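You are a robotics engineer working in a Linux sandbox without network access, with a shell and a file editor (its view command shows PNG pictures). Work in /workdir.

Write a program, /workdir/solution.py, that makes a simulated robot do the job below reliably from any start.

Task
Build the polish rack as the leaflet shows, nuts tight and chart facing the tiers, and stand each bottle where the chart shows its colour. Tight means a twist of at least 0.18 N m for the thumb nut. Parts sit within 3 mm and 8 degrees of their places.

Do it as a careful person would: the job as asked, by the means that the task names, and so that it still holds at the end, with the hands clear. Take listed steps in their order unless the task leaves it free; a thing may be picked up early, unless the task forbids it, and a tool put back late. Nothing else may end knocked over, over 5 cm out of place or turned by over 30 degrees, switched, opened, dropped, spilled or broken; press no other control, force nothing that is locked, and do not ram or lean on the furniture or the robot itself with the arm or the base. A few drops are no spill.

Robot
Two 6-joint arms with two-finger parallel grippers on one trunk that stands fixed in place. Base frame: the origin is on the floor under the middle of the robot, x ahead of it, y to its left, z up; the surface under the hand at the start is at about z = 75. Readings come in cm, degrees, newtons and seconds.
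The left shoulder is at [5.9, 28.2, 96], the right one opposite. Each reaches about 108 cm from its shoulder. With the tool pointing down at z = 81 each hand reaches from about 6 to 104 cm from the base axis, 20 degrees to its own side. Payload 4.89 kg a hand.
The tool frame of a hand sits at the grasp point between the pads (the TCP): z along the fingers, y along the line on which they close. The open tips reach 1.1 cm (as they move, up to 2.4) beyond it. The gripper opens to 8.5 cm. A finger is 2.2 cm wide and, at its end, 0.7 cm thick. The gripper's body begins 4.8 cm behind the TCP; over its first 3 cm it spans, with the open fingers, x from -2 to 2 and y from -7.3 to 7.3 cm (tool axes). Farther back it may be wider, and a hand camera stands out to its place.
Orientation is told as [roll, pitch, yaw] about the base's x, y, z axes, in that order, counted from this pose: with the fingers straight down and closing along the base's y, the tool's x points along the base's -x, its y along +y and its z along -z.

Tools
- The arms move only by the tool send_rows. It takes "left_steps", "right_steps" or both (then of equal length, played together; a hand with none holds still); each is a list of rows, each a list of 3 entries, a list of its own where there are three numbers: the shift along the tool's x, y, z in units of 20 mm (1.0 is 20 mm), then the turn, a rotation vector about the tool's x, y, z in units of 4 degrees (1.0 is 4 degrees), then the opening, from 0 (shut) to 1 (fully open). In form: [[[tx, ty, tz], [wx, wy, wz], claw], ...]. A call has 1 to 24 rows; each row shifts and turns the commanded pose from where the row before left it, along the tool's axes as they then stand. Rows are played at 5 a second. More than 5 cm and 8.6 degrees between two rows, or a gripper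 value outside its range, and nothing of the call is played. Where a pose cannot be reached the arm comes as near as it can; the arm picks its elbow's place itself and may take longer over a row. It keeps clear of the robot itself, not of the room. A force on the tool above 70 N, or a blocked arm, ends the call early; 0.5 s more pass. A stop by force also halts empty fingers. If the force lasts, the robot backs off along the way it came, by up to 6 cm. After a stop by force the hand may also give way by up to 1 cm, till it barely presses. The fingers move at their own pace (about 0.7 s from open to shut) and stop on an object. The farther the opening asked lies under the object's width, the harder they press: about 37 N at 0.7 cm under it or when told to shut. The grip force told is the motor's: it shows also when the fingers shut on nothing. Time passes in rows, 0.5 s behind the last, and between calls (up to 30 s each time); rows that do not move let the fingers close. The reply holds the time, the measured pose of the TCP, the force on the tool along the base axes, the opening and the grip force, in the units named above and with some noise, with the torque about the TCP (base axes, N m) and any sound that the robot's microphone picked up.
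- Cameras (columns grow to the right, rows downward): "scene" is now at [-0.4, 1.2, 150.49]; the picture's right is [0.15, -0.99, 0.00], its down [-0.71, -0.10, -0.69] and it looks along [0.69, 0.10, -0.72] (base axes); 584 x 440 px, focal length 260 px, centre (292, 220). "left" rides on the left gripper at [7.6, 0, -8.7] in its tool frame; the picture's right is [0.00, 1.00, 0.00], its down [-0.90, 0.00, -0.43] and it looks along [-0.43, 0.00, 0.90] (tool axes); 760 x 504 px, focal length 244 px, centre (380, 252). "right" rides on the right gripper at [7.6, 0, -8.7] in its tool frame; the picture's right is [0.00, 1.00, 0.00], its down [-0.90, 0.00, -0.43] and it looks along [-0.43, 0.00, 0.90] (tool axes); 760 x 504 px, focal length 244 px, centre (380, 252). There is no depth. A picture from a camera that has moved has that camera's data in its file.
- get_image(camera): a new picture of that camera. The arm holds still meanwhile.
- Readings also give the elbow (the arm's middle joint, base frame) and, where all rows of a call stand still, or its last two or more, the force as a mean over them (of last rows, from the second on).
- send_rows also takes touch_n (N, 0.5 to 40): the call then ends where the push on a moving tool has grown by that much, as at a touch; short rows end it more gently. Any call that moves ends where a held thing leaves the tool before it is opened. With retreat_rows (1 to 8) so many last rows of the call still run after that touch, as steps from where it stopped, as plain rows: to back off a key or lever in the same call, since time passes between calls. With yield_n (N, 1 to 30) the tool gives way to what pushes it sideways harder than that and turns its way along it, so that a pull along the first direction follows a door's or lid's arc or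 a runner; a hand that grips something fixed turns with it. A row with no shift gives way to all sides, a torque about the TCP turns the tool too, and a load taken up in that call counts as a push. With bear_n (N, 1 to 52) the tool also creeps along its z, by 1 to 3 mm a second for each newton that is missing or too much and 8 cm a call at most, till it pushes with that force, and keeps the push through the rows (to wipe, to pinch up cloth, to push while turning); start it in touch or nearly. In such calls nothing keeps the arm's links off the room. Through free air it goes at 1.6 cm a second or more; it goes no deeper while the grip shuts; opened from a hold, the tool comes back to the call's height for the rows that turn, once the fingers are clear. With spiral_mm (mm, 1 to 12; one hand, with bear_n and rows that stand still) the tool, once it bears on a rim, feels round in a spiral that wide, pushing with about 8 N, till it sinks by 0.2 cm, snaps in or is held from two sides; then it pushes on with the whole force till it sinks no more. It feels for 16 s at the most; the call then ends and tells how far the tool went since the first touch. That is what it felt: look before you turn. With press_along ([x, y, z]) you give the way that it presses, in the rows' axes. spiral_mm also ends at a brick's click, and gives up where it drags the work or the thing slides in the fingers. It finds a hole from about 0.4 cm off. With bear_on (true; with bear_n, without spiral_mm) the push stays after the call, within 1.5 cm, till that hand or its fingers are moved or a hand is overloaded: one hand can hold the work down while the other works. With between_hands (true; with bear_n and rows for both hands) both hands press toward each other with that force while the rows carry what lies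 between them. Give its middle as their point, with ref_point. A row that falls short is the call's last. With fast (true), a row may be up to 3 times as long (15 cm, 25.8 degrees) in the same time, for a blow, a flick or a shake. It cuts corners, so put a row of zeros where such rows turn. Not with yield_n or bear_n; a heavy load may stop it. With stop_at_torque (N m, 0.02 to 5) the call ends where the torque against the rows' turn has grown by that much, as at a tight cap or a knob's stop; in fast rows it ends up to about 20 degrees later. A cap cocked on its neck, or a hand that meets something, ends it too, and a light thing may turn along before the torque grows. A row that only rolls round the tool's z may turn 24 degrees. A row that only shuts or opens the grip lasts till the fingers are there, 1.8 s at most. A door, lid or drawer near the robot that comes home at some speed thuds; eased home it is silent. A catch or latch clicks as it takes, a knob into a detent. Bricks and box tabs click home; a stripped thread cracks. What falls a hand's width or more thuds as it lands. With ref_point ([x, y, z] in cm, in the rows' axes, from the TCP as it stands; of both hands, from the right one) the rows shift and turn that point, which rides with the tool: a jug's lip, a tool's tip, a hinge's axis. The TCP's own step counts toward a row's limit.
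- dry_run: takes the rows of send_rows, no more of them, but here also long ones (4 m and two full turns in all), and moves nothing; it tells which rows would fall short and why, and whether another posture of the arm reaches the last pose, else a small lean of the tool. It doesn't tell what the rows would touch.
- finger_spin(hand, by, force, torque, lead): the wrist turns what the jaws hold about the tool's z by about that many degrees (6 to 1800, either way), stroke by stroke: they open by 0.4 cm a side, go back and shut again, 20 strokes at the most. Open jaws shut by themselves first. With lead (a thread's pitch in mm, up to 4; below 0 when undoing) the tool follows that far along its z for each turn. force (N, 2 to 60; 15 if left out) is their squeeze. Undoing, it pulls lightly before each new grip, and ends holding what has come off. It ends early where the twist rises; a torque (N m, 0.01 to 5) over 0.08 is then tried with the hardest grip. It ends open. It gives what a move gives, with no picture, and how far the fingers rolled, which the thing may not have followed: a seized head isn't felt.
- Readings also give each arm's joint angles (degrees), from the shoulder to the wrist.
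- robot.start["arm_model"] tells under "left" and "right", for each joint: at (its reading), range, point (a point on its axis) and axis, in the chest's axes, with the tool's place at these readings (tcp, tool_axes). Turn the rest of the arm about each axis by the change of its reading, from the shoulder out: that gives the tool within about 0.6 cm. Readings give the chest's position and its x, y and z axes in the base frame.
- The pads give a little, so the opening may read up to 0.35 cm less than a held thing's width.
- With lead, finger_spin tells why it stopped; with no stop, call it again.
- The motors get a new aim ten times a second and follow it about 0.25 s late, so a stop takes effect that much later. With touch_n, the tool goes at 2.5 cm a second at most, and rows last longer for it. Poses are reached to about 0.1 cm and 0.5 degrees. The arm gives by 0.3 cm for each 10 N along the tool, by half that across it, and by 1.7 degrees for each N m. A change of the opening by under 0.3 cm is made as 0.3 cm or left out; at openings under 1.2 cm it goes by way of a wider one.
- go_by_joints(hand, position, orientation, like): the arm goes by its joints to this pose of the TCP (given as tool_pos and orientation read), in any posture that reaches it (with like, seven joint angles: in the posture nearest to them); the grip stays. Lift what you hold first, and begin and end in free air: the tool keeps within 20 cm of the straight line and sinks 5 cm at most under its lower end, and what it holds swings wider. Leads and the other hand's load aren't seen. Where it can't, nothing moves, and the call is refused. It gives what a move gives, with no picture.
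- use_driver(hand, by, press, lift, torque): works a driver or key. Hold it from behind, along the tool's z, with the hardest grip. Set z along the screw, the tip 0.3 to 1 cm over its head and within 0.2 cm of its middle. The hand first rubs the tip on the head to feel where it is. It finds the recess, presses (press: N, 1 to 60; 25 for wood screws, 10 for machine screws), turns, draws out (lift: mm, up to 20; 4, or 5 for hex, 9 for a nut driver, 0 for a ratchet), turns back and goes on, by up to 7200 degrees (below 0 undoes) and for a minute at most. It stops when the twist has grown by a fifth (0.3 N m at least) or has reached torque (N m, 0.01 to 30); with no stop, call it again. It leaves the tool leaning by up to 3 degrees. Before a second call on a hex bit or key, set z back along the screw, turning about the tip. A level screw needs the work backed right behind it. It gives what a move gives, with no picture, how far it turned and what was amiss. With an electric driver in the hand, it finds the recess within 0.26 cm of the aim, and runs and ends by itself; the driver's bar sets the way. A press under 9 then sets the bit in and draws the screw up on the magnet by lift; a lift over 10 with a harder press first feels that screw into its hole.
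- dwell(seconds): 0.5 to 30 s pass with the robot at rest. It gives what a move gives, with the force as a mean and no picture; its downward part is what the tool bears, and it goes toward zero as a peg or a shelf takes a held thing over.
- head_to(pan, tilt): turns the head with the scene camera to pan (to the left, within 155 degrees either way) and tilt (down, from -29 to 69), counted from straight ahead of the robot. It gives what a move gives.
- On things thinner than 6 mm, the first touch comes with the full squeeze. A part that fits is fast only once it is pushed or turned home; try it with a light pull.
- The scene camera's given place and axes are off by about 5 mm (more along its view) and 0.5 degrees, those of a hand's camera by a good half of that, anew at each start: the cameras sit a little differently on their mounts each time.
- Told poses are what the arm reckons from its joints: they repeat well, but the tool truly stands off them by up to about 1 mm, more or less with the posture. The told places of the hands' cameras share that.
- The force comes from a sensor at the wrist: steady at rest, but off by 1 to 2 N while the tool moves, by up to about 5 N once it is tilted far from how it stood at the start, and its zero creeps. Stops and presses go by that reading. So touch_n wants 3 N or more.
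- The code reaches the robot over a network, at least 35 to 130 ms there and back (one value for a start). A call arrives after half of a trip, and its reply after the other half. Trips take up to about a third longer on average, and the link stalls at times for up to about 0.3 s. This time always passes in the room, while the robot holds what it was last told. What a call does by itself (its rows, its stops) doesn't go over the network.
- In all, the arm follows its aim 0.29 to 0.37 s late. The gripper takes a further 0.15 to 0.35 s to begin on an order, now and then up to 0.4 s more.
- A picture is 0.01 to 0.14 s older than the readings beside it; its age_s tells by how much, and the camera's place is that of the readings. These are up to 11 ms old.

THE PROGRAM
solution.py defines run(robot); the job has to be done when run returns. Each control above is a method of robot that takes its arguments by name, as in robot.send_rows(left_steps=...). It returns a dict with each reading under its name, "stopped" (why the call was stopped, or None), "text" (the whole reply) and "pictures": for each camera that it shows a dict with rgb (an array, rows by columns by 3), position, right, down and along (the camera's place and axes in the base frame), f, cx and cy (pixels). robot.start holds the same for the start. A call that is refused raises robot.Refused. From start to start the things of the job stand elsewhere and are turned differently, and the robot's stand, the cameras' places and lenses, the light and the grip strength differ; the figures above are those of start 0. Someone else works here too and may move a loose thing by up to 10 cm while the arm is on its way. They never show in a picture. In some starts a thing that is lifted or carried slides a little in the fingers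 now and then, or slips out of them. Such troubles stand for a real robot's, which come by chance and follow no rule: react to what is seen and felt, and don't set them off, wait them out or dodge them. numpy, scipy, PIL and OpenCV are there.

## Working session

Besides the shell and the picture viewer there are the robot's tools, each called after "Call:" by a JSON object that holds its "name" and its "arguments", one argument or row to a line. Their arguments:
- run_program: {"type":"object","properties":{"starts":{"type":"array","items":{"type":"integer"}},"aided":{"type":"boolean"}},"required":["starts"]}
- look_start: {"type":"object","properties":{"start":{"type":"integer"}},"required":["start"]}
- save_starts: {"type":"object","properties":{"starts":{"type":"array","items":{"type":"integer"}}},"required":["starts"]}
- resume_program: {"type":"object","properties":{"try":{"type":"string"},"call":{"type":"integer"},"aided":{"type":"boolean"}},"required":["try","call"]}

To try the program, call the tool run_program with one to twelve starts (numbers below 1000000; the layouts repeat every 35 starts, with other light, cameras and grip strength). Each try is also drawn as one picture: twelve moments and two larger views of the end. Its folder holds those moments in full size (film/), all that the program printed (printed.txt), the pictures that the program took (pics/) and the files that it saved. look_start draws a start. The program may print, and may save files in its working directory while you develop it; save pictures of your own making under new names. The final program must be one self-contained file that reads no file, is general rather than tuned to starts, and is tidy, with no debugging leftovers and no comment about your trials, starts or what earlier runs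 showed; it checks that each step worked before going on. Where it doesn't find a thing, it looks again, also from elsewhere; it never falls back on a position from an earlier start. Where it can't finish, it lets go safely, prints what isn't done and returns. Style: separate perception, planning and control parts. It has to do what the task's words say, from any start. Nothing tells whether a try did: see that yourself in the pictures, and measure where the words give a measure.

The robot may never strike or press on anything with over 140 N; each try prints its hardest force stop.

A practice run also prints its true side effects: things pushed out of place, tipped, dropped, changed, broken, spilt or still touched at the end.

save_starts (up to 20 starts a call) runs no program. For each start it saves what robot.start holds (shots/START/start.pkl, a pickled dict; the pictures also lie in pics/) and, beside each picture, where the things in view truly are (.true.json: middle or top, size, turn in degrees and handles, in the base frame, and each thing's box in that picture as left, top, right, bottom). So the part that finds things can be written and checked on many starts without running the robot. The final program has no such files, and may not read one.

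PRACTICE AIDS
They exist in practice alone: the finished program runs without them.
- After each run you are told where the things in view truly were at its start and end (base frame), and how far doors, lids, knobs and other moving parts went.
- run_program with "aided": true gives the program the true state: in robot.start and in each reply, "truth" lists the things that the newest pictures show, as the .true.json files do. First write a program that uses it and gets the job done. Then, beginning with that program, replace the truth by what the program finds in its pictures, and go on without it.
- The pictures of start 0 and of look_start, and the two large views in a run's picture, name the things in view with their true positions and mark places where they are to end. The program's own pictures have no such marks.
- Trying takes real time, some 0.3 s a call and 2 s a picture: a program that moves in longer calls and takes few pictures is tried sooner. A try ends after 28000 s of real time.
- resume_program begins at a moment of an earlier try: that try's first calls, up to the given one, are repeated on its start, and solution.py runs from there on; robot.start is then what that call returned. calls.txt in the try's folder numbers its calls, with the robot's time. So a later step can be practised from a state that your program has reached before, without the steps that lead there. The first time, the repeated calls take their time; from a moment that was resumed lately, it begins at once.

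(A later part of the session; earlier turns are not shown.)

```bash
cd /workdir && cat dev/p1_geometry.py dev/p2_models.py
```

```text
"""Builds the polish rack and stands the bottles in it as its colour chart shows.

Lengths are in cm and poses are 4 x 4 matrices. The file has five parts:
geometry and part models, perception, planning, control, and the job itself.
"""
import dataclasses
import functools
import itertools
from dataclasses import dataclass

import cv2
import numpy as np
from scipy import ndimage
from scipy.linalg import block_diag
from scipy.optimize import least_squares, linear_sum_assignment
from scipy.spatial import cKDTree
from scipy.spatial.transform import Rotation

# =============================================================================
# Geometry
# =============================================================================

X, Y, Z = np.eye(3)
POINTING_DOWN = np.diag([-1.0, 1.0, -1.0, 1.0])


def unit(vector):
    vector = np.asarray(vector, float)
    return vector / np.maximum(np.linalg.norm(vector, axis=-1, keepdims=True), 1e-9)


def shift(x=0.0, y=0.0, z=0.0):
    pose = np.eye(4)
    pose[:3, 3] = x, y, z
    return pose


def turn(axis, degrees):
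    pose = np.eye(4)
    pose[:3, :3] = Rotation.from_rotvec(unit(axis) * np.radians(degrees)).as_matrix()
    return pose


def pose_from_axes(position, x, y, z):
    pose = shift(*position)
    pose[:3, :3] = Rotation.from_matrix(np.column_stack([x, y, z])).as_matrix()
    return pose


def pose_along(position, z, x_hint):
    """A pose with the given z axis, whose x axis lies as near to the hint as it can."""
    z = unit(z)
    y = unit(np.cross(z, x_hint))
    return pose_from_axes(position, np.cross(y, z), y, z)


def level_pose(position, yaw):
    return shift(*position) @ turn(Z, yaw)


def pose_from_step(step):
    """A pose from three shifts and a rotation vector in radians."""
    pose = shift(*step[:3])
    pose[:3, :3] = Rotation.from_rotvec(step[3:]).as_matrix()
    return pose


def step_between(first, second):
    """The shift and rotation vector that lead from one pose to another, in the axes of the first."""
    change = inverse(first) @ second
    return np.r_[change[:3, 3], Rotation.from_matrix(change[:3, :3]).as_rotvec()]


def inverse(pose):
    result = np.eye(4)
    result[:3, :3] = pose[:3, :3].T
    result[:3, 3] = -pose[:3, :3].T @ pose[:3, 3]
    return result


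def transform(pose, points):
    return np.asarray(points, float) @ pose[:3, :3].T + pose[:3, 3]


def place_of(pose):
    return pose[:3, 3].copy()


def yaw_of(pose):
    return float(np.degrees(np.arctan2(pose[1, 0], pose[0, 0])))


def angle_between(first, second):
    return float(np.degrees(np.arccos(np.clip(unit(first) @ unit(second), -1, 1))))


def tilt_of(pose):
    return angle_between(pose[:3, 2], Z)


def distance(first, second):
    return float(np.linalg.norm(first[:3, 3] - second[:3, 3]))


def turn_between(first, second):
    return float(np.degrees(np.linalg.norm(step_between(first, second)[3:])))


def heading(yaw):
    return np.array([np.cos(np.radians(yaw)), np.sin(np.radians(yaw)), 0.0])


def wrapped(degrees):
    return (degrees + 180.0) % 360.0 - 180.0


def raised(pose, height):
    return shift(z=height) @ pose


# =============================================================================
# Models of the parts and of the hand
# =============================================================================
# In every part's own axes x runs to the back of the rack, y along its width, z up.

class Shape:
    """The solids of a part, the edges by which it shows in a picture, and core points that show its materials."""

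    SPACING = 0.3

    def __init__(self, name, materials=(), core=()):
        self.name = name
        self.materials = materials
        self.core = np.array(core, float)
        self.boxes = []
        self.lathes = []
        self.edges = np.zeros((0, 7, 3))

    def add_edge(self, points, tangents, face, other_face=None, brighter=False):
        """A face is (vector across it, its normal); `brighter` says the first face outshines its neighbour."""
        other_face = other_face or (np.zeros(3), np.zeros(3))
        columns = [points, tangents, *face, *other_face, np.full(3, float(brighter))]
        rows = np.stack([np.broadcast_to(column, np.shape(points)) for column in columns], axis=1)
        self.edges = np.concatenate([self.edges, rows])

    def add_line(self, start, end, face, other_face=None, brighter=False):
        start, end = np.array(start, float), np.array(end, float)
        count = max(2, round(np.linalg.norm(end - start) / self.SPACING + 0.01))
        shares = (np.arange(count)[:, None] + 1) / (count + 1)
        self.add_edge(start + shares * (end - start), unit(end - start), face, other_face, brighter)

    def add_circle(self, centre, radius, count, normal=Z, brighter=True):
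        first = unit(np.cross(Y, normal))
        angles = np.linspace(0, 2 * np.pi, count, endpoint=False)[:, None]
        outward = np.cos(angles) * first + np.sin(angles) * np.cross(normal, first)
        self.add_edge(centre + radius * outward, np.cross(normal, outward), (outward * 9, normal), brighter=brighter)

    def add_rim(self, corners, wall=None, brighter=False):
        """The rim of a level face, anticlockwise seen from above; clockwise, it is the rim of a slot."""
        corners = np.array(corners, float)
        for start, end in zip(corners, np.roll(corners, -1, axis=0)):
            inward = np.cross(Z, unit(end - start))
            wall_face = (-Z * wall, -inward) if wall else None
            self.add_line(start, end, (inward * 2, Z), wall_face, brighter)

    def add_plate(self, outline, thickness_axis):
        """A plate with the given outline on its middle plane, anticlockwise seen from where the axis points."""
        outline = np.array(outline, float)
        half = np.array(thickness_axis) / 2
        normal = unit(half)
        for before, start, end in zip(np.roll(outline, 1, axis=0), outline, np.roll(outline, -1, axis=0)):
            inward = np.cross(normal, unit(end - start))
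            for sign in (1, -1):
                self.add_line(start + sign * half, end + sign * half, (inward * 1.5, sign * normal), (-2 * sign * half, -inward))
            self.add_line(start - half, start + half, (end - start, -inward),
                          (before - start, -np.cross(normal, unit(start - before))))

    def add_box(self, low, high):
        self.boxes.append((np.array(low, float), np.array(high, float)))

    def add_lathe(self, x, y, profile):
        """An upright turned solid; the profile lists (height, radius)."""
        self.lathes.append((np.array([x, y, 0.0]), np.array(profile, float)))


def rectangle(half_x, half_y, z, y=0.0):
    return [(-half_x, y - half_y, z), (half_x, y - half_y, z), (half_x, y + half_y, z), (-half_x, y + half_y, z)]


def ring_points(radius, z, count):
    angles = np.linspace(0, 2 * np.pi, count, endpoint=False)
    return np.column_stack([radius * np.cos(angles), radius * np.sin(angles), np.full(count, z)])


TABLE_Z = 75.0
TRAY_Z = 75.9
TRAY_HALF = (10.35, 14.9)
HOLDER_Z = 77.5
HOLDER_HALF = (6.8, 1.3)
HALF_SPAN = 8.3
BASE_HALF = (8.8, 11.0)
BASE_HEIGHT = 1.6
SLOT_HALF = (6.05, 0.65)
SIDE_THICKNESS = 1.2
TONGUE_HALF, TONGUE_DEPTH = 6.0, 1.2
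SIDE_HALF = 8.2
STEP_FRONTS = (-8.2, -3.6, 1.0, 5.6)
STEP_HEIGHTS = (1.5, 4.7, 7.9, 12.9)
PEG_XS = (-6.0, -1.4, 3.2)
PEG_RADIUS, PEG_HEIGHT = 0.4, 1.4
STUD_X, STUD_RADIUS, STUD_TOP = 6.9, 0.25, 15.1
TIER_HALF = (2.1, 9.5)
TIER_HEIGHT = 2.0
TIER_HOLE_RADIUS = 0.45
SOCKET_YS = (4.6, 0.0, -4.6)
SOCKET_RADIUS, SOCKET_DEPTH = 1.47, 1.4
BAR_HALF = (1.3, 9.5)
BAR_HEIGHT = 0.8
BAR_HOLE_RADIUS = 0.33
PANEL_HALF = (0.3, 4.1)
CHART_HEIGHT = 10.5
DOT_YS = (2.6, 0.0, -2.6)
DOT_HEIGHTS = (3.4, 5.5, 7.6)
DOT_RADIUS = 0.9
NUT_RADIUS, NUT_HEIGHT, NUT_HOLE_RADIUS = 1.28, 1.9, 0.29
COLLAR_RADIUS, COLLAR_HEIGHT = 0.75, 0.7
THREAD_PITCH = 0.08
NUT_ON_STUD = 1.3
BODY_PROFILE = ((0.0, 1.2), (0.2, 1.38), (3.35, 1.38), (3.72, 1.23), (4.0, 0.82))
CAP_PROFILE = ((4.2, 0.85), (7.17, 0.77))
BOTTLE_HEIGHT, BOTTLE_RADIUS, CAP_RADIUS = 7.2, 1.4, 0.82


def base_shape():
    """Its origin is the middle of the top face."""
    shape = Shape("base", ("wood", "brass"), list(itertools.product((-7, 0, 7), (-10, -5, 0, 5, 10), [0])))
    shape.add_box((-BASE_HALF[0], -BASE_HALF[1], -BASE_HEIGHT), (*BASE_HALF, 0))
    shape.add_rim(rectangle(*BASE_HALF, 0), wall=BASE_HEIGHT)
    for y in (-HALF_SPAN, HALF_SPAN):
        shape.add_rim(rectangle(*SLOT_HALF, 0, y)[::-1], brighter=True)
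    return shape


def side_shape():
    """Its origin is the middle of the tongue's root."""
    shape = Shape("side", ("wood", "brass"), [(x, 0, z) for x, top in ((-2.5, 4), (2, 7), (4.5, 7), (6.9, 12))
                                              for z in (4, 7, 9.5, 12) if z <= top])
    half = SIDE_THICKNESS / 2
    outline = [(-SIDE_HALF, 0, 0), (SIDE_HALF, 0, 0)]
    backs = (*STEP_FRONTS[1:], SIDE_HALF)
    for front, back, height in list(zip(STEP_FRONTS, backs, STEP_HEIGHTS))[::-1]:
        outline += [(back, 0, height), (front, 0, height)]
        shape.add_box((front, -half, 0), (SIDE_HALF, half, height))
    shape.add_plate(outline, -Y * SIDE_THICKNESS)
    shape.add_box((-TONGUE_HALF, -half, -TONGUE_DEPTH), (TONGUE_HALF, half, 0.1))
    for x, z in zip(PEG_XS, STEP_HEIGHTS):
        shape.add_lathe(x, 0, [(z, PEG_RADIUS), (z + PEG_HEIGHT - 0.4, PEG_RADIUS), (z + PEG_HEIGHT, 0.22)])
    shape.add_box((STUD_X - STUD_RADIUS, -STUD_RADIUS, 0), (STUD_X + STUD_RADIUS, STUD_RADIUS, STUD_TOP))
    return shape


def tier_shape():
    """Its origin is the middle of the underside."""
    shape = Shape("tier", ("white", "glare"), list(itertools.product((-1.2, 1.2), (-8.5, -7, -2.3, 2.3, 7, 8.5), [1.8])))
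    shape.add_box((-TIER_HALF[0], -TIER_HALF[1], 0), (*TIER_HALF, TIER_HEIGHT))
    shape.add_rim(rectangle(*TIER_HALF, TIER_HEIGHT), wall=TIER_HEIGHT, brighter=True)
    for y in (-HALF_SPAN, HALF_SPAN):
        shape.add_circle(np.array([0, y, TIER_HEIGHT]), TIER_HOLE_RADIUS, 24)
    for y in SOCKET_YS:
        shape.add_circle(np.array([0, y, TIER_HEIGHT]), SOCKET_RADIUS, 36)
    return shape


def chart_shape():
    """Its origin is the middle of the bar's underside; the print faces along -x."""
    shape = Shape("chart", ("white", "glare"), list(itertools.product((-0.6, 0.6), (-9, -7, -5.5, 5.5, 7, 9), [0.7])))
    shape.add_box((-BAR_HALF[0], -BAR_HALF[1], 0), (*BAR_HALF, BAR_HEIGHT))
    shape.add_box((-PANEL_HALF[0], -PANEL_HALF[1], 0), (*PANEL_HALF, CHART_HEIGHT))
    shape.add_rim(rectangle(*BAR_HALF, BAR_HEIGHT), wall=BAR_HEIGHT, brighter=True)
    half = PANEL_HALF[1]
    shape.add_plate([(0, -half, 0.1), (0, half, 0.1), (0, half, CHART_HEIGHT), (0, -half, CHART_HEIGHT)],
                    X * 2 * PANEL_HALF[0])
    for y in (-HALF_SPAN, HALF_SPAN):
        shape.add_circle(np.array([0, y, BAR_HEIGHT]), BAR_HOLE_RADIUS, 28)
    for y, z in itertools.product(DOT_YS, DOT_HEIGHTS):
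        shape.add_circle(np.array([-PANEL_HALF[0], y, z]), DOT_RADIUS, 16, normal=-X, brighter=False)
    return shape


def nut_shape():
    shape = Shape("nut", ("brass", "yellow", "wood", "glare"), ring_points(0.8, 1.3, 8))
    shape.add_lathe(0, 0, [(0, COLLAR_RADIUS), (COLLAR_HEIGHT, COLLAR_RADIUS)])
    shape.add_lathe(0, 0, [(COLLAR_HEIGHT, NUT_RADIUS), (NUT_HEIGHT, NUT_RADIUS)])
    shape.add_circle(Z * NUT_HEIGHT, NUT_HOLE_RADIUS, 32)
    return shape


def bottle_shape():
    shape = Shape("bottle", core=[(0, 0, z) for z in (0.7, 1.5, 2.5, 3.3, 4.6, 5.2, 5.9, 6.6)])
    shape.add_lathe(0, 0, BODY_PROFILE)
    shape.add_lathe(0, 0, CAP_PROFILE)
    return shape


def block_shape(name, half, height):
    """A plain block; its origin is the middle of the top face."""
    shape = Shape(name)
    shape.add_box((-half[0], -half[1], -height), (*half, 0))
    return shape


def leaflet_shape():
    """The leaflet on its stand, with a margin; its origin is the middle of its foot."""
    shape = Shape("leaflet")
    shape.add_box((0, -25, 0), (4, 25, 31))
    return shape


BASE, SIDE, TIER, CHART = base_shape(), side_shape(), tier_shape(), chart_shape()
NUT, BOTTLE = nut_shape(), bottle_shape()
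FIXTURES = TRAY, HOLDER, LEAFLET = (
    block_shape("tray", TRAY_HALF, TRAY_Z - TABLE_Z), block_shape("holder", HOLDER_HALF, HOLDER_Z - TRAY_Z), leaflet_shape())

FULL_OPENING = 8.5
CAMERA_IN_TOOL = pose_from_axes((7.63, 0, -8.76), Y, (-0.903, 0, -0.43), (-0.43, 0, 0.903))


def tip_reach(opening):
    """How far the finger tips stand beyond the TCP."""
    link = 5.7
    return 2.4 - 0.93 * (link - np.sqrt(link ** 2 - (opening / 2 - 0.5) ** 2))


def finger_blocks(opening):
    """The fingers and the palm as blocks; each is two rectangles (half x, inner y, outer y, z) in tool axes."""
    gap, tip, share = opening / 2, tip_reach(opening), opening / FULL_OPENING
    elbow_y, elbow_z = 6.4 + 1.4 * share - 0.9 * share ** 2, -6.4 - 2.7 * share
    one_side = [
        ((1.1, gap, gap + 0.72, tip), (1.1, gap, gap + 0.72, tip - 3.75)),
        ((0.8, gap, gap + 1.35, tip - 0.6), (0.8, gap, gap + 1.35, tip - 4.2)),
        ((1.5, gap + 0.15, gap + 1.5, tip - 3.9), (1.5, gap + 0.15, gap + 3.1, tip - 4.9)),
        ((1.8, gap + 0.1, gap + 1.6, tip - 4.6), (1.95, 0.6, 2.2, -8.0)),
        ((1.6, gap + 1.8, gap + 3.2, tip - 4.9), (1.6, elbow_y - 1.6, elbow_y, elbow_z)),
        ((1.6, 3.0, elbow_y, elbow_z + 1.0), (1.6, 3.0, elbow_y, elbow_z - 0.6)),
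        ((1.9, 0.0, 2.2, -4.8), (2.0, 0.0, 4.1, -7.8)),
        ((2.0, 0.0, 4.1, -7.8), (2.2, 0.0, 3.8, -10.3)),
    ]
    return [np.array([[(sx * half_x, sign * y, z) for sx in (-1, 1) for y in (inner, outer)]
                      for half_x, inner, outer, z in block])
            for block in one_side for sign in (1, -1)]


def block_points(block, spacing):
    """Points along the edges of a block that is given as two rectangles."""
    corners = np.reshape(block, (8, 3))
    points = []
    for first, second in itertools.combinations(range(8), 2):
        if first ^ second in (1, 2, 4):
            count = int(np.linalg.norm(corners[first] - corners[second]) / spacing) + 2
            points.append(np.linspace(corners[first], corners[second], count))
    return np.concatenate(points)


def box_points(low, high, spacing):
    return block_points(list(itertools.product(*zip(low, high))), spacing)


@functools.cache
def hand_points(opening):
    """Points on the hand's surface, in tool axes."""
    blocks = finger_blocks(opening)
    return np.concatenate([
        *(block_points(block, 0.6) for block in blocks[:4]),
        *(block_points(block, 1.2) for block in blocks[4:]),
        *(ring_points(3.8, -z, 16) for z in (10.3, 12.5, 15, 18, 21)),
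        box_points((-5.5, -1.5, -12.3), (-2.9, 1.5, -8.3), 1.2),
        box_points((6.3, -1.5, -11.7), (9.9, 1.5, -8.1), 1.2)])


@functools.cache
def surface_points(shape):
    """Points on a part's surface, in its own axes."""
    boxes = [box_points(low, high, 1.2) for low, high in shape.boxes]
    rings = [centre + ring_points(radius, z, 8) for centre, profile in shape.lathes for z, radius in profile]
    return np.concatenate(boxes + rings)


def gap_to(item, points):
    """The least distance from the points to the item; below zero where one lies inside."""
    local = transform(inverse(item.pose), points)
    gaps = [np.abs(local - (low + high) / 2) - (high - low) / 2 for low, high in item.shape.boxes]
    for centre, profile in item.shape.lathes:
        radial = np.linalg.norm((local - centre)[:, :2], axis=1)
        for (bottom, lower), (top, upper) in zip(profile, profile[1:]):
            gaps.append(np.column_stack([radial - max(lower, upper),
                                         np.abs(local[:, 2] - (bottom + top) / 2) - (top - bottom) / 2]))
    return min(float((np.linalg.norm(np.maximum(gap, 0), axis=1) + np.minimum(gap.max(axis=1), 0)).min()) for gap in gaps)


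@functools.cache
def bounding_ball(shape):
    points = surface_points(shape)
    middle = (points.min(axis=0) + points.max(axis=0)) / 2
    return middle, float(np.linalg.norm(points - middle, axis=1).max())


def clearance(points, obstacles, enough=3.0):
    """The least gap between the points and the obstacles; it is not told beyond what is enough."""
    least = enough
    for item in obstacles:
        middle, radius = bounding_ball(item.shape)
        near = points[((points - transform(item.pose, middle)) ** 2).sum(axis=1) < (radius + max(least, 0)) ** 2]
        if len(near):
            least = min(least, gap_to(item, near))
    return least
```

```bash
cd /workdir && cat dev/p3_fit.py
```

```text
# =============================================================================
# Perception: pictures, and fitting a part's edges to them
# =============================================================================

@dataclass(eq=False)
class Item:
    """A part and where it is; once it is built in, its seat is its pose in the base's axes."""
    shape: Shape
    pose: np.ndarray
    colour: str = ""
    support: float = 0.0
    seat: np.ndarray | None = None

    @property
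    def place(self):
        return place_of(self.pose)

    @property
    def middle(self):
        return transform(self.pose, bounding_ball(self.shape)[0])

    @property
    def points(self):
        return transform(self.pose, surface_points(self.shape))

    @property
    def materials(self):
        return self.shape.materials or (self.colour,)

    def __str__(self):
        return f"{self.colour} {self.shape.name}".strip()


class Mount:
    """How far a camera truly sits from its stated place, in its own axes, and the tone in which it shows the table."""

    def __init__(self):
        self.error = np.eye(4)
        self.table_tone = np.array([0.08, -0.18, 5.35])


# Tones are logarithms of red / green, blue / green and brightness, counted from the table's tone.
PAINTS = {
    "red": (0.89, 0.12, -0.27), "orange": (0.54, -0.62, -0.1), "yellow": (0.1, -0.93, -0.07),
    "green": (-0.54, -0.45, -0.47), "teal": (-0.85, 0.11, -0.45), "blue": (-0.27, 0.74, -0.44),
    "purple": (0.34, 0.75, -0.58), "pink": (0.38, 0.32, -0.03), "black": (0.02, 0.07, -1.3)}
SURFACES = [
    ("white", (-0.05, 0.11, 0.08)), ("white", (-0.05, 0.12, -0.32)), ("table", (0.0, 0.0, 0.0)),
    ("table", (0.05, -0.06, -0.14)), ("table", (0.05, -0.09, -0.58)), ("wood", (0.17, -0.25, -0.14)),
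    ("wood", (0.25, -0.37, -0.39)), ("wood", (0.24, -0.31, -0.84)), ("wood", (0.22, -0.17, -1.14)),
    ("brass", (0.18, -0.65, -0.4)), ("brass", (0.18, -0.5, -0.94)), ("other", (0.21, 0.08, -0.09)),
    ("other", (0.64, 0.37, -0.44))]
TONE_WEIGHTS = np.array([1, 1, 0.3])
GLOSS = np.array([-0.02, 0.08, -0.04])
MATERIALS = [*PAINTS, *dict(SURFACES), "glare"]


def tone_of(log_rgb):
    return np.stack([log_rgb[..., 0] - log_rgb[..., 1], log_rgb[..., 2] - log_rgb[..., 1], log_rgb.max(axis=-1)], axis=-1)


@functools.cache
def material_table():
    """The material that lies nearest to each tone, on a grid of 0.04 from -2 up."""
    glossy = [(name, 0.7 * np.array(tone) + 0.3 * GLOSS) for name, tone in PAINTS.items()]
    names, tones = zip(*PAINTS.items(), *glossy, *SURFACES)
    grid = np.moveaxis(np.indices((100, 100, 100)), 0, -1) * 0.04 - 1.98
    nearest = cKDTree(np.array(tones) * TONE_WEIGHTS).query(grid * TONE_WEIGHTS)[1]
    return np.array([MATERIALS.index(name) for name in names], np.uint8)[nearest]


class View:
    """A picture with its camera; for a hand's camera, also with what the fingers hide."""

    def __init__(self, picture, mount, tool=None, opening=FULL_OPENING):
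        self.rgb = np.asarray(picture["rgb"], np.float32)
        self.log_rgb = np.log(self.rgb + 12)
        self.mount = mount
        self.stated = pose_from_axes(picture["position"], picture["right"], picture["down"], picture["along"])
        self.focal = picture["f"]
        self.centre = np.array([picture["cx"], picture["cy"]]) - 0.5
        self.tool = tool
        self.open = np.zeros(self.rgb.shape[:2], np.uint8)
        self.open[3:-3, 3:-3] = 1
        if tool is not None:
            for block in finger_blocks(opening):
                self.hide(transform(tool, block.reshape(-1, 3)))

    @property
    def camera(self):
        return self.stated @ self.mount.error

    @property
    def eye(self):
        return place_of(self.camera)

    def materials(self):
        """Each pixel's number in MATERIALS."""
        tones = tone_of(cv2.GaussianBlur(self.log_rgb, None, 0.7)) - self.mount.table_tone
        cells = np.clip((tones + 2) / 0.04, 0, 99).astype(int)
        numbers = material_table()[cells[..., 0], cells[..., 1], cells[..., 2]]
        numbers[(self.rgb[..., :2].min(axis=-1) > 243) & (self.rgb[..., 2] > 150)] = MATERIALS.index("glare")
        return numbers

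    def project(self, points):
        """Pixels and depths of points."""
        local = transform(inverse(self.camera), points)
        depth = local[..., 2]
        return self.centre + self.focal * local[..., :2] / np.maximum(depth, 0.5)[..., None], depth

    def rays(self, pixels):
        slopes = (np.asarray(pixels, float) - self.centre) / self.focal
        return unit(np.concatenate([slopes, np.ones_like(slopes[..., :1])], axis=-1) @ self.camera[:3, :3].T)

    def hide(self, points):
        hull = cv2.convexHull(np.round(self.project(points)[0]).astype(np.int32))
        cv2.fillConvexPoly(self.open, hull, 0)
        cv2.polylines(self.open, [hull], True, 0, 5)

    @staticmethod
    def sample(pixels, image, interpolation=cv2.INTER_LINEAR):
        flat = np.asarray(pixels, np.float32).reshape(-1, 2)
        padded = np.zeros((len(flat) // 512 + 1, 512, 2), np.float32)
        padded.reshape(-1, 2)[:len(flat)] = flat
        values = cv2.remap(image, padded, None, interpolation, borderMode=cv2.BORDER_CONSTANT)
        return values.reshape(-1, *image.shape[2:])[:len(flat)].reshape(*np.shape(pixels)[:-1], *image.shape[2:])

    def shows(self, points):
        pixels, depth = self.project(points)
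        return (self.sample(pixels, self.open, cv2.INTER_NEAREST) > 0) & (depth > 1)


def hidden_by(item, eye, points, margin):
    """Which points the item's solids, grown by the margin, hide from the eye."""
    into_item = inverse(item.pose)
    start = transform(into_item, eye)
    span = transform(into_item, points) - start
    span[np.abs(span) < 1e-9] = 1e-9
    hidden = np.zeros(len(points), bool)
    for low, high in item.shape.boxes:
        first, second = (low - margin - start) / span, (high + margin - start) / span
        enter, leave = np.minimum(first, second).max(axis=1), np.maximum(first, second).min(axis=1)
        hidden |= (enter < leave) & (enter < 1) & (leave > 0)
    for centre, profile in item.shape.lathes:
        offset = (start - centre)[:2]
        closest = -(span[:, :2] @ offset) / (span[:, :2] ** 2).sum(axis=1)
        for (bottom, lower), (top, upper) in zip(profile, profile[1:]):
            first, second = (bottom - start[2]) / span[:, 2], (top + min(margin, 0) - start[2]) / span[:, 2]
            enter, leave = np.maximum(np.minimum(first, second), 0), np.minimum(np.maximum(first, second), 1)
            miss = np.linalg.norm(offset + span[:, :2] * np.clip(closest, enter, leave)[:, None], axis=1)
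            hidden |= (enter < leave) & (miss < min(lower, upper) + margin)
    return hidden


def lathe_outline(centre, profile, eye):
    """Edge rows for the outline of a turned solid as the eye sees it."""
    toward = (eye - centre) * (1, 1, 0)
    reach = max(np.linalg.norm(toward), 1e-6)
    front, across = toward / reach, np.cross(Z, toward / reach)
    rows = []
    for (bottom, lower), (top, upper) in zip(profile, profile[1:]):
        slope = (upper - lower) / (top - bottom)
        for share in np.arange(0.5, (count := max(1, round((top - bottom) / 0.22)))) / count:
            z, radius = bottom + share * (top - bottom), lower + share * (upper - lower)
            cosine = (radius + slope * (eye[2] - z)) / reach
            for sign in (1, -1) if abs(cosine) < 0.9 else ():
                outward = cosine * front + sign * np.sqrt(1 - cosine ** 2) * across
                rows.append((centre + radius * outward + z * Z, unit(Z + slope * outward), -outward))
    for (z, radius), whole in ((profile[0], False), (profile[-1], eye[2] > profile[-1, 0])):
        for angle in np.linspace(0, 2 * np.pi, int(10 + 20 * radius), endpoint=False) if radius > 0.5 else ():
            outward = np.cos(angle) * front + np.sin(angle) * across
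            facing = np.cos(angle) * reach > radius
            if whole or facing == ((z == profile[0, 0]) == (eye[2] > z)):
                rows.append((centre + radius * outward + z * Z, np.cross(Z, outward), -outward))
    edges = np.zeros((len(rows), 7, 3))
    edges[:, :3] = np.reshape(rows, (-1, 3, 3))
    return edges


def visible_edges(view, item, blockers=()):
    """The item's edge points that the view can show: their numbers, places, picture normals and known contrast."""
    eye = transform(inverse(item.pose), view.eye)
    edges = np.concatenate([item.shape.edges, *(lathe_outline(*lathe, eye) for lathe in item.shape.lathes)])
    points = transform(item.pose, edges[:, 0])
    pixels, _ = view.project(points)

    def picture_step(vectors):
        return (view.project(points + 0.01 * vectors @ item.pose[:3, :3].T)[0] - pixels) * 100

    along = picture_step(edges[:, 1])
    normals = unit(along[:, ::-1] * (1, -1))
    widths = [(picture_step(edges[:, column]) * normals).sum(axis=1) for column in (2, 4)]
    normals *= np.where(widths[0] < 0, -1, 1)[:, None]
    facing = [((eye - edges[:, 0]) * edges[:, column]).sum(axis=1) > 0 for column in (3, 5)]
    usable = view.shows(points) & (facing[0] | facing[1] | ~edges[:, 3].any(axis=1))
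    usable &= np.linalg.norm(along, axis=1) > 1.5
    for seen, width in zip(facing, widths):
        usable &= ~(seen & (np.abs(width) < 3.5) & (np.abs(width) > 0.4))
    usable &= ~hidden_by(item, view.eye, points, -0.06)
    for other in blockers:
        if other is not item:
            usable &= ~hidden_by(other, view.eye, points, 0.08)
    numbers = np.flatnonzero(usable)
    return numbers, points[numbers], normals[numbers], (edges[numbers, 6, 0] > 0) & facing[0][numbers]


def search_edges(view, pixels, normals, rising, reach):
    """Offset along each normal to the best edge within reach, and that edge's strength."""
    offsets = np.arange(-reach - 3, reach + 3.1, 0.5)
    lines = pixels[:, None] + offsets[None, :, None] * normals[:, None]
    sideways = normals[:, None, ::-1] * (1, -1)
    profile = sum(view.sample(lines + k * sideways, view.rgb, cv2.INTER_CUBIC) for k in (-0.8, 0, 0.8)) / 3
    slope = ndimage.gaussian_filter1d(profile.reshape(*lines.shape[:2], -1), 1.6, axis=1, order=1, mode="nearest") * 2
    strength = np.sqrt((slope ** 2).mean(axis=2))
    peak = np.zeros(strength.shape, bool)
    peak[:, 1:-1] = (strength[:, 1:-1] >= strength[:, :-2]) & (strength[:, 1:-1] > strength[:, 2:])
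    peak &= (np.abs(offsets) <= reach) & (~rising[:, None] | (slope.sum(axis=2) > 0))
    peak &= view.sample(lines, view.open, cv2.INTER_NEAREST) > 0
    merit = peak * strength * np.exp(-(offsets / reach) ** 2)
    rows, best = np.arange(len(pixels)), np.clip(merit.argmax(axis=1), 1, len(offsets) - 2)
    before, at, after = (strength[rows, best + k] for k in (-1, 0, 1))
    fraction = np.clip(0.5 * (before - after) / np.minimum(before - 2 * at + after, -1e-6), -1, 1)
    return offsets[best] + 0.5 * fraction, at * (merit.max(axis=1) > 0)


def freedom(x=1e3, y=1e3, z=1e3, roll=1e3, pitch=1e3, yaw=1e3):
    """The stiffness that lets a fit move a part about so far (cm, degrees) along and about its own axes."""
    return np.diag(1 / np.array([x, y, z, *np.radians([roll, pitch, yaw])]) ** 2)


def freedom_about(frame, stiffness):
    """The same for a freedom that is meant along and about the axes of a frame, given in the part's axes."""
    rotation = frame[:3, :3].T
    change = np.block([[rotation, rotation @ np.cross(place_of(frame), np.eye(3))], [np.zeros((3, 3)), rotation]])
    return change.T @ stiffness @ change


FREE = freedom()
FLAT = freedom(z=0.004, roll=0.01, pitch=0.01)
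LEVEL = freedom(roll=0.01, pitch=0.01)
MOUNT_FREEDOM = freedom(0.1, 0.1, 0.1, 0.2, 0.2, 0.2)
COARSE_TO_FINE = (9, 9, 6, 4, 3, 2, 2, 2)
FINE = (4, 3, 2, 2, 2)


def fit(items, views, freedoms, reaches=COARSE_TO_FINE, blockers=(), mount=None):
    """Moves the items (and the camera mount, if given) till their edges lie on those in the views.

    Each item's support becomes the share of its visible edges that were found.
    """
    anchors = [item.pose.copy() for item in items]
    size = 6 * len(items) + 6
    stiffness = block_diag(*freedoms, MOUNT_FREEDOM)
    for reach in reaches:
        normal_matrix, gradient = stiffness.copy(), np.zeros(size)
        gradient[:-6] = np.concatenate([step_between(item.pose, anchor) for item, anchor in zip(items, anchors)])
        gradient[-6:] = step_between(mount.error, np.eye(4)) if mount else 0
        gradient = stiffness @ gradient
        for index, item in enumerate(items):
            found = total = 0
            columns = np.r_[6 * index:6 * index + 6, size - 6:size]
            for view in views:
                _, points, normals, rising = visible_edges(view, item, [*items, *blockers])
                if len(points) < 6:
                    continue
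                offsets, strength = search_edges(view, view.project(points)[0], normals, rising, reach)
                found += np.sum((strength > 2.5) & (np.abs(offsets) < 1.0))
                total += len(points)
                weights = np.clip((strength - 1.5) / 10, 0, 1) / (1 + (offsets / (0.2 * reach)) ** 2)
                slopes = edge_slopes(view, item, points, normals)
                slopes[:, 6:] *= view.mount is mount
                normal_matrix[np.ix_(columns, columns)] += slopes.T @ (slopes * weights[:, None])
                gradient[columns] += slopes.T @ (weights * offsets)
            item.support = found / max(total, 30)
        steps = np.linalg.solve(normal_matrix, gradient).reshape(-1, 6)
        for item, step in zip(items, steps):
            item.pose = item.pose @ pose_from_step(step)
        if mount:
            mount.error = mount.error @ pose_from_step(steps[-1])


def edge_slopes(view, item, points, normals):
    """Pixels that each edge point moves along its normal per unit step of the item, and of the camera."""
    local = transform(inverse(view.camera), points)
    in_camera = np.column_stack([normals, -(normals * local[:, :2]).sum(axis=1) / local[:, 2]])
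    in_camera *= view.focal / local[:, 2:]
    in_item = in_camera @ view.camera[:3, :3].T @ item.pose[:3, :3]
    lever = transform(inverse(item.pose), points)
    return np.column_stack([in_item, np.cross(lever, in_item), -in_camera, -np.cross(local, in_camera)])
```

```bash
cd /workdir && sed -n 1,300p dev/p4_find.py
```

```text
# =============================================================================
# Perception: finding the parts
# =============================================================================

class Area:
    """A grid of places on the table; rows run along x and columns along y."""

    def __init__(self, centre, half_x, half_y, step=0.25):
        self.centre, self.half, self.step = np.array(centre[:2], float), np.array([half_x, half_y], float), step
        self.xs, self.ys = (middle + step * np.arange(-int(half / step), int(half / step) + 1)
                            for middle, half in zip(self.centre, self.half))

    def points(self, z):
        return np.stack(np.broadcast_arrays(self.xs[:, None], self.ys[None, :], z), axis=-1).astype(np.float32)

    def grown(self, margin):
        return Area(self.centre, *(self.half + margin), self.step)


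def material_shares(views, points, groups):
    """For each group of materials, the share of the views that show one of them at each point."""
    member = np.array([[name in group for group in groups] for name in MATERIALS], np.float32)
    total, weight = 0.0, 0.5
    for view in views:
        pixels, depth = view.project(points)
        shown = (view.sample(pixels, view.open, cv2.INTER_NEAREST) > 0) & (depth > 3)
        nearness = shown * np.minimum(1600 / ((points - view.eye) ** 2).sum(axis=-1), 1).astype(np.float32)
        total = total + member[view.sample(pixels, view.materials, cv2.INTER_NEAREST)] * nearness[..., None]
        weight = weight + nearness
    return np.moveaxis(total / weight[..., None], -1, 0)


def edge_field(views, area, z):
    """How strongly the views agree on an edge at each place of a level plane.

    The layers are the brightness slope (2), the direction of level edges as a
    double angle (2), and the evidence of an upright edge (1).
    """
    points = area.points(z)
    total, weight = np.zeros((*points.shape[:2], 5), np.float32), np.full(points.shape[:2], 0.5, np.float32)
    for view in views:
        pixels, depth = view.project(points)
        flat = cv2.GaussianBlur(view.sample(pixels, view.log_rgb), None, 0.8)
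        along_x, along_y = (cv2.Sobel(flat, -1, *order, scale=1 / 8) for order in ((0, 1), (1, 0)))
        xx, yy, xy = ((first * second).mean(axis=2) for first, second in
                      ((along_x, along_x), (along_y, along_y), (along_x, along_y)))
        energy = xx + yy + 0.02 ** 2
        cosine, sine = (xx - yy) / energy, 2 * xy / energy
        offset = points - view.eye.astype(np.float32)
        squared = (offset ** 2).sum(axis=2)
        upright = -((offset[..., 0] ** 2 - offset[..., 1] ** 2) * cosine + 2 * offset[..., 0] * offset[..., 1] * sine)
        layers = [along_x.mean(axis=2) / np.sqrt(energy), along_y.mean(axis=2) / np.sqrt(energy), cosine, sine,
                  upright / (squared - 0.97 * offset[..., 2] ** 2)]
        shown = cv2.erode(view.sample(pixels, view.open, cv2.INTER_NEAREST), np.ones((5, 5))) * (depth > 3)
        sharpness = shown * np.minimum(view.focal * np.abs(offset[..., 2]) / squared / 5, 1) ** 2
        total += np.stack(layers, axis=-1) * sharpness[..., None]
        weight += sharpness
    return cv2.GaussianBlur(total / weight[..., None], None, 1.0)


def edge_template(shape, rest):
    """The edges of a resting part that show from above: places, normals in the plane, and their kind."""
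    item, eye = Item(shape, rest), 1000 * Z + 0.1 * X
    own_eye = transform(inverse(rest), eye)
    edges = np.concatenate([shape.edges, *(lathe_outline(*lathe, own_eye) for lathe in shape.lathes)])
    points, vectors = transform(rest, edges[:, 0]), edges[:, 1:6] @ rest[:3, :3].T
    upright = np.abs(vectors[:, 0, 2]) > 0.95
    on_top = (vectors[:, 2, 2] > 0.9) | (vectors[:, 4, 2] > 0.9) | ~vectors[:, 2].any(axis=1)
    level = (np.abs(vectors[:, 0, 2]) < 0.2) & on_top & ~hidden_by(item, eye, points + 0.1 * Z, -0.03)
    upright &= np.abs(points[:, 2] % 1.5 - 0.75) < 0.2
    points[upright, 2] = points[upright, 2] // 1.5 * 1.5 + 0.75
    normals = unit(np.cross(Z, vectors[:, 0]))
    normals *= np.where((normals * vectors[:, 1]).sum(axis=1) < 0, -1, 1)[:, None]
    signed = (edges[:, 6, 0] > 0) & (vectors[:, 2, 2] > 0.9)
    keep = level | upright
    return points[keep], normals[keep], signed[keep], upright[keep]


def likely_poses(shape, rest, views, area, count, yaws):
    """The places and turns of a resting part at which most of its edges meet edges in the views."""
    points, normals, signed, upright = edge_template(shape, rest)
    reach = int(np.linalg.norm(points[:, :2], axis=1).max() / area.step) + 2
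    wide = area.grown(reach * area.step + 1e-6)
    levels = np.round(points[:, 2] / 0.3) * 0.3
    fields = {z: [np.ascontiguousarray(layer) for layer in np.moveaxis(edge_field(views, wide, z), -1, 0)]
              for z in set(levels)}
    inside = transform(rest, shape.core)
    inside[:, 2] = inside[:, 2].round(1)
    fills = {z: material_shares(views, wide.points(z), [shape.materials])[0] for z in set(inside[:, 2])}
    rows, columns = len(area.xs), len(area.ys)
    best, best_yaw = np.full((rows, columns), -1e9, np.float32), np.zeros((rows, columns))
    for yaw in yaws:
        cells = np.round(transform(turn(Z, yaw), points)[:, :2] / area.step).astype(int) + reach
        angles = np.arctan2(normals[:, 1], normals[:, 0]) + np.radians(yaw)
        factors = np.column_stack([signed * np.cos(angles), signed * np.sin(angles),
                                   ~signed * np.cos(2 * angles), ~signed * np.sin(2 * angles), np.zeros(len(angles))])
        factors[upright] = 0, 0, 0, 0, 2
        score = np.zeros((rows, columns), np.float32)
        for (row, column), z, weights in zip(cells, levels, factors):
            for layer in np.flatnonzero(np.abs(weights) > 0.1):
                cv2.scaleAdd(fields[z][layer][row:row + rows, column:column + columns], weights[layer], score, score)
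        cells = np.round(transform(turn(Z, yaw), inside)[:, :2] / area.step).astype(int) + reach
        fill = sum(fills[z][row:row + rows, column:column + columns] for (row, column), z in zip(cells, inside[:, 2]))
        score *= (fill / len(inside)) ** 2
        best_yaw[score > best] = yaw
        best = np.maximum(best, score)
    peaks = np.argwhere(best == ndimage.maximum_filter(best, size=int(2.5 / area.step)))
    peaks = sorted(peaks, key=lambda peak: -best[tuple(peak)])[:count]
    return [(best[row, column] / len(points), level_pose((area.xs[row], area.ys[column], 0), best_yaw[row, column]) @ rest)
            for row, column in peaks]


def balance_colours(views, area):
    """Sets each camera's tone of the table to the commonest tone that its views show in the area."""
    points = area.points(TABLE_Z)[::4, ::4].reshape(-1, 3)
    for mount in {view.mount for view in views}:
        tones = tone_of(np.concatenate([view.sample(view.project(points)[0], view.log_rgb)[view.shows(points)]
                                        for view in views if view.mount is mount]))
        mount.table_tone = np.median(tones, axis=0)
        for width in (0.12, 0.08, 0.05, 0.04, 0.03, 0.03, 0.03):
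            weights = np.exp(-0.5 * (((tones - mount.table_tone) * TONE_WEIGHTS / width) ** 2).sum(axis=1))
            mount.table_tone = np.average(tones, axis=0, weights=weights)


@functools.cache
def bottle_probes():
    """Points inside a bottle and points around it, about its middle, with their weights."""
    def shell(gap):
        return np.concatenate([ring_points(np.interp(z, *np.transpose(BODY_PROFILE + CAP_PROFILE)) + gap, z, 6)
                               for z in (0.5, 1.7, 2.9, 4.6, 5.6, 6.7)])
    inner = shell(-0.45)
    outer = np.concatenate([shell(0.8), ring_points(0.7, -0.9, 4), ring_points(0.5, BOTTLE_HEIGHT + 0.9, 4)])
    weights = np.r_[np.full(len(inner), 1 / len(inner)), np.full(len(outer), -1 / len(outer))]
    return np.concatenate([inner, outer]) - Z * BOTTLE_HEIGHT / 2, weights


def bottle_in_votes(votes, corner, step, seed):
    """The bottle pose near the seed that holds most of a colour's votes, and how well it does so."""
    probes, weights = bottle_probes()
    turns = [np.eye(4)] + [turn(heading(yaw), tilt) for tilt in (35, 55, 75, 92) for yaw in range(0, 360, 20)]
    poses = np.array([shift(*(seed + offset)) @ turned
                      for offset in itertools.product((-1.2, 0, 1.2), repeat=3) for turned in turns])
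    for size in (0.6, 0.6, 0.4, 0.3, 0.2, 0.2, 0.1, 0.1):
        cells = (poses[:, :3, :3] @ probes.T + poses[:, :3, 3:] - corner[:, None]) / step
        scores = ndimage.map_coordinates(votes, cells.swapaxes(0, 1), order=1) @ weights
        best = poses[scores.argmax()]
        poses = np.array([best @ pose_from_step(size * np.array([*change, 0]) * (1, 1, 1, 0.3, 0.3, 0))
                          for change in itertools.product((-1, 0, 1), repeat=5)])
    return scores.max(), best @ shift(z=-BOTTLE_HEIGHT / 2)


def likely_bottles(colours, views, area):
    """For each colour, the bottle poses that fit its patches in the views best."""
    step = 0.6
    coarse = Area(area.centre, *area.half, step)
    points = np.stack([coarse.points(z) for z in TABLE_Z + step * np.arange(0.5, 32)], axis=2)
    for shares in material_shares(views, points, [[colour] for colour in colours]):
        votes = shares ** 2
        blobs = ndimage.gaussian_filter(votes, 1.5, mode="constant") - ndimage.uniform_filter(votes, (11, 11, 3))
        peaks = np.argwhere((blobs == ndimage.maximum_filter(blobs, size=7)) & (blobs > 0.04))
        peaks = sorted(peaks, key=lambda peak: -blobs[tuple(peak)])[:8]
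        found = [bottle_in_votes(votes, points[0, 0, 0], step, points[tuple(peak)]) for peak in peaks]
        yield sorted(found, key=lambda entry: -entry[0])[:4]


def nearest_views(item, views, count=5):
    core = transform(item.pose, item.shape.core)
    showing = [view for view in views if view.shows(core).mean() > 0.4]
    return sorted(showing, key=lambda view: np.linalg.norm(view.eye - item.middle))[:count]


def material_match(item, views, blockers):
    """The share of the item's core that shows its material; None where too little of it is in view."""
    core = transform(item.pose, item.shape.core)
    wanted = [MATERIALS.index(name) for name in item.materials]
    matches = []
    for view in views:
        seen = view.shows(core)
        for other in blockers:
            if other is not item and other.shape not in FIXTURES:
                seen &= ~hidden_by(other, view.eye, core, 0.1)
        matches.extend(np.isin(view.sample(view.project(core[seen])[0], view.materials, cv2.INTER_NEAREST), wanted))
    return float(np.mean(matches)) if len(matches) >= len(core) / 2 else None


def lowest_z(item):
    return item.points[:, 2].min()


def upright_frame(item):
    """The frame, in the item's axes, that has the directions of the base frame."""
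    return inverse(item.pose) @ shift(*item.middle)


def resting_heights(item, known):
    """The heights of the surfaces on which the item could be resting."""
    heights = [TABLE_Z, TRAY_Z] + [HOLDER_Z - TONGUE_DEPTH] * (item.shape is SIDE)
    return heights + [other.place[2] for other in known if other.shape is BASE and gap_to(other, item.points) < 0.8]


def refine(item, views, blockers):
    """Fits a roughly placed item; it is taken to lie flat on a surface unless the views say otherwise."""
    views, blockers = nearest_views(item, views), [other for other in blockers if other is not item]
    free = Item(item.shape, item.pose)
    if item.shape is not BOTTLE:
        fit([free], views, [freedom_about(upright_frame(item), LEVEL)], (8, 6, 4, 3), blockers)
    fit([free], views, [FREE], (6, 4, 3, 3, 2, 2), blockers)
    item.pose, item.support = free.pose, free.support
    axes = [Z] if item.shape is BOTTLE else [X, Y, Z, -X, -Y, -Z]
    up = max((free.pose[:3, :3] @ axis for axis in axes), key=lambda direction: direction[2])
    lean = angle_between(up, Z)
    if lean > (20 if item.shape is NUT else 10):
        return
    level = Item(item.shape, shift(*free.middle) @ turn(np.cross(up, Z), lean) @ shift(*-free.middle) @ free.pose)
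    rises = [z - lowest_z(level) for z in resting_heights(level, blockers) if abs(z - lowest_z(level)) < 1.3]
    trials = [(Item(item.shape, raised(level.pose, rise)), FLAT, 0.1 - 0.05 * abs(rise)) for rise in rises]
    if all(abs(rise) > 0.5 for rise in rises):
        trials.append((level, LEVEL, 0.04))
    for trial, stiffness, favour in trials:
        fit([trial], views, [freedom_about(upright_frame(trial), stiffness)], FINE, blockers)
    rating, best = max(((trial.support + favour, trial) for trial, _, favour in trials), key=lambda entry: entry[0])
    if rating > free.support:
        item.pose, item.support = best.pose, best.support


def overlaps(item, others):
    solid = [other for other in others if other is not item and other.shape not in (HOLDER, LEAFLET)]
    return clearance(transform(item.pose, item.shape.core), solid) < 0


def credit(item, views, known):
    """How sure it is, from 0 to 1, that the item is where it has been fitted."""
    if lowest_z(item) < TABLE_Z - 0.7 or overlaps(item, known):
        return 0.0
    if lowest_z(item) > TRAY_Z + 1.2 and clearance(item.points, [other for other in known if other is not item]) > 0.8:
        return 0.0
    return item.support * (material_match(item, nearest_views(item, views), known) or 0.0)


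def sighting(item, view, known):
    """How well, from 0 to 1, one view shows the item just where it is thought to be; None if it is out of view."""
    match = material_match(item, [view], known)
    if match is None or len(visible_edges(view, item, known)[0]) < 20:
        return None
    trial = Item(item.shape, item.pose)
    fit([trial], [view], [freedom(0.1, 0.1, 0.1, 1, 1, 1)], FINE, [other for other in known if other is not item])
    return trial.support * match * (np.linalg.norm(trial.middle - item.middle) < 0.5)


HALF_TURN, FULL_TURN = np.arange(0, 180, 3), np.arange(0, 360, 4)
RESTS = {
    BASE: [(shift(z=TABLE_Z + BASE_HEIGHT), HALF_TURN)],
    SIDE: [(shift(z=HOLDER_Z), FULL_TURN)],
    TIER: [(shift(z=z), HALF_TURN) for z in (TRAY_Z, TABLE_Z)],
    CHART: [(shift(z=z), HALF_TURN) for z in (TRAY_Z, TABLE_Z)],
    NUT: [(shift(z=z), [0]) for z in (TRAY_Z, TABLE_Z)],
}
END_OVER_END = shift(z=BOTTLE_HEIGHT - 1) @ turn(X, 180)
LEAST_CREDIT = 0.25


def find_parts(shape, rests, count, views, area, known):
    """Up to so many parts of a shape in the area, other than the known ones."""
    guesses = [guess for rest, yaws in rests for guess in likely_poses(shape, rest, views, area, count + 5, yaws)]
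    guesses = [(score, Item(shape, pose)) for score, pose in sorted(guesses, key=lambda guess: -guess[0])]
    guesses = [(score, item) for score, item in guesses if score > 0 and not overlaps(item, known)][:2 * count + 3]
    for _, item in guesses:
        refine(item, views, known)
        if shape is CHART:
            face_print(item, views, known)
    found = []
    for _ in range(count):
        rated = [(score, credit(item, views, [*known, *found]), item) for score, item in guesses if item not in found]
        rated = [(np.sqrt(score) * sureness, item) for score, sureness, item in rated if sureness >= LEAST_CREDIT]
        if rated:
            found.append(max(rated, key=lambda entry: entry[0])[1])
    return found


def find_bottles(colours, views, area, known):
    """The bottles of these colours that stand, lean or lie in the area."""
    rivals = [[Item(BOTTLE, pose, colour) for _, pose in poses]
              for colour, poses in zip(colours, likely_bottles(colours, views, area))]
    found = []
    for candidates in filter(None, rivals):
        others = [*known, *(rival[0] for rival in rivals if rival and rival is not candidates)]
        candidates += [Item(BOTTLE, candidates[0].pose @ END_OVER_END, candidates[0].colour)]
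        for item in candidates:
            item.pose = raised(item.pose, max(0, TABLE_Z - lowest_z(item)))
            refine(item, views, others)
        credits = [credit(item, views, others) for item in candidates]
        candidates.insert(0, candidates[int(np.argmax(credits))])
        if max(credits) >= LEAST_CREDIT:
            found.append(candidates[0])
    return found


def warmth_map(views, area):
    """How much warmer in tone than the table most views show each place at the height of the trays."""
    points, layers = area.points(TRAY_Z), []
```

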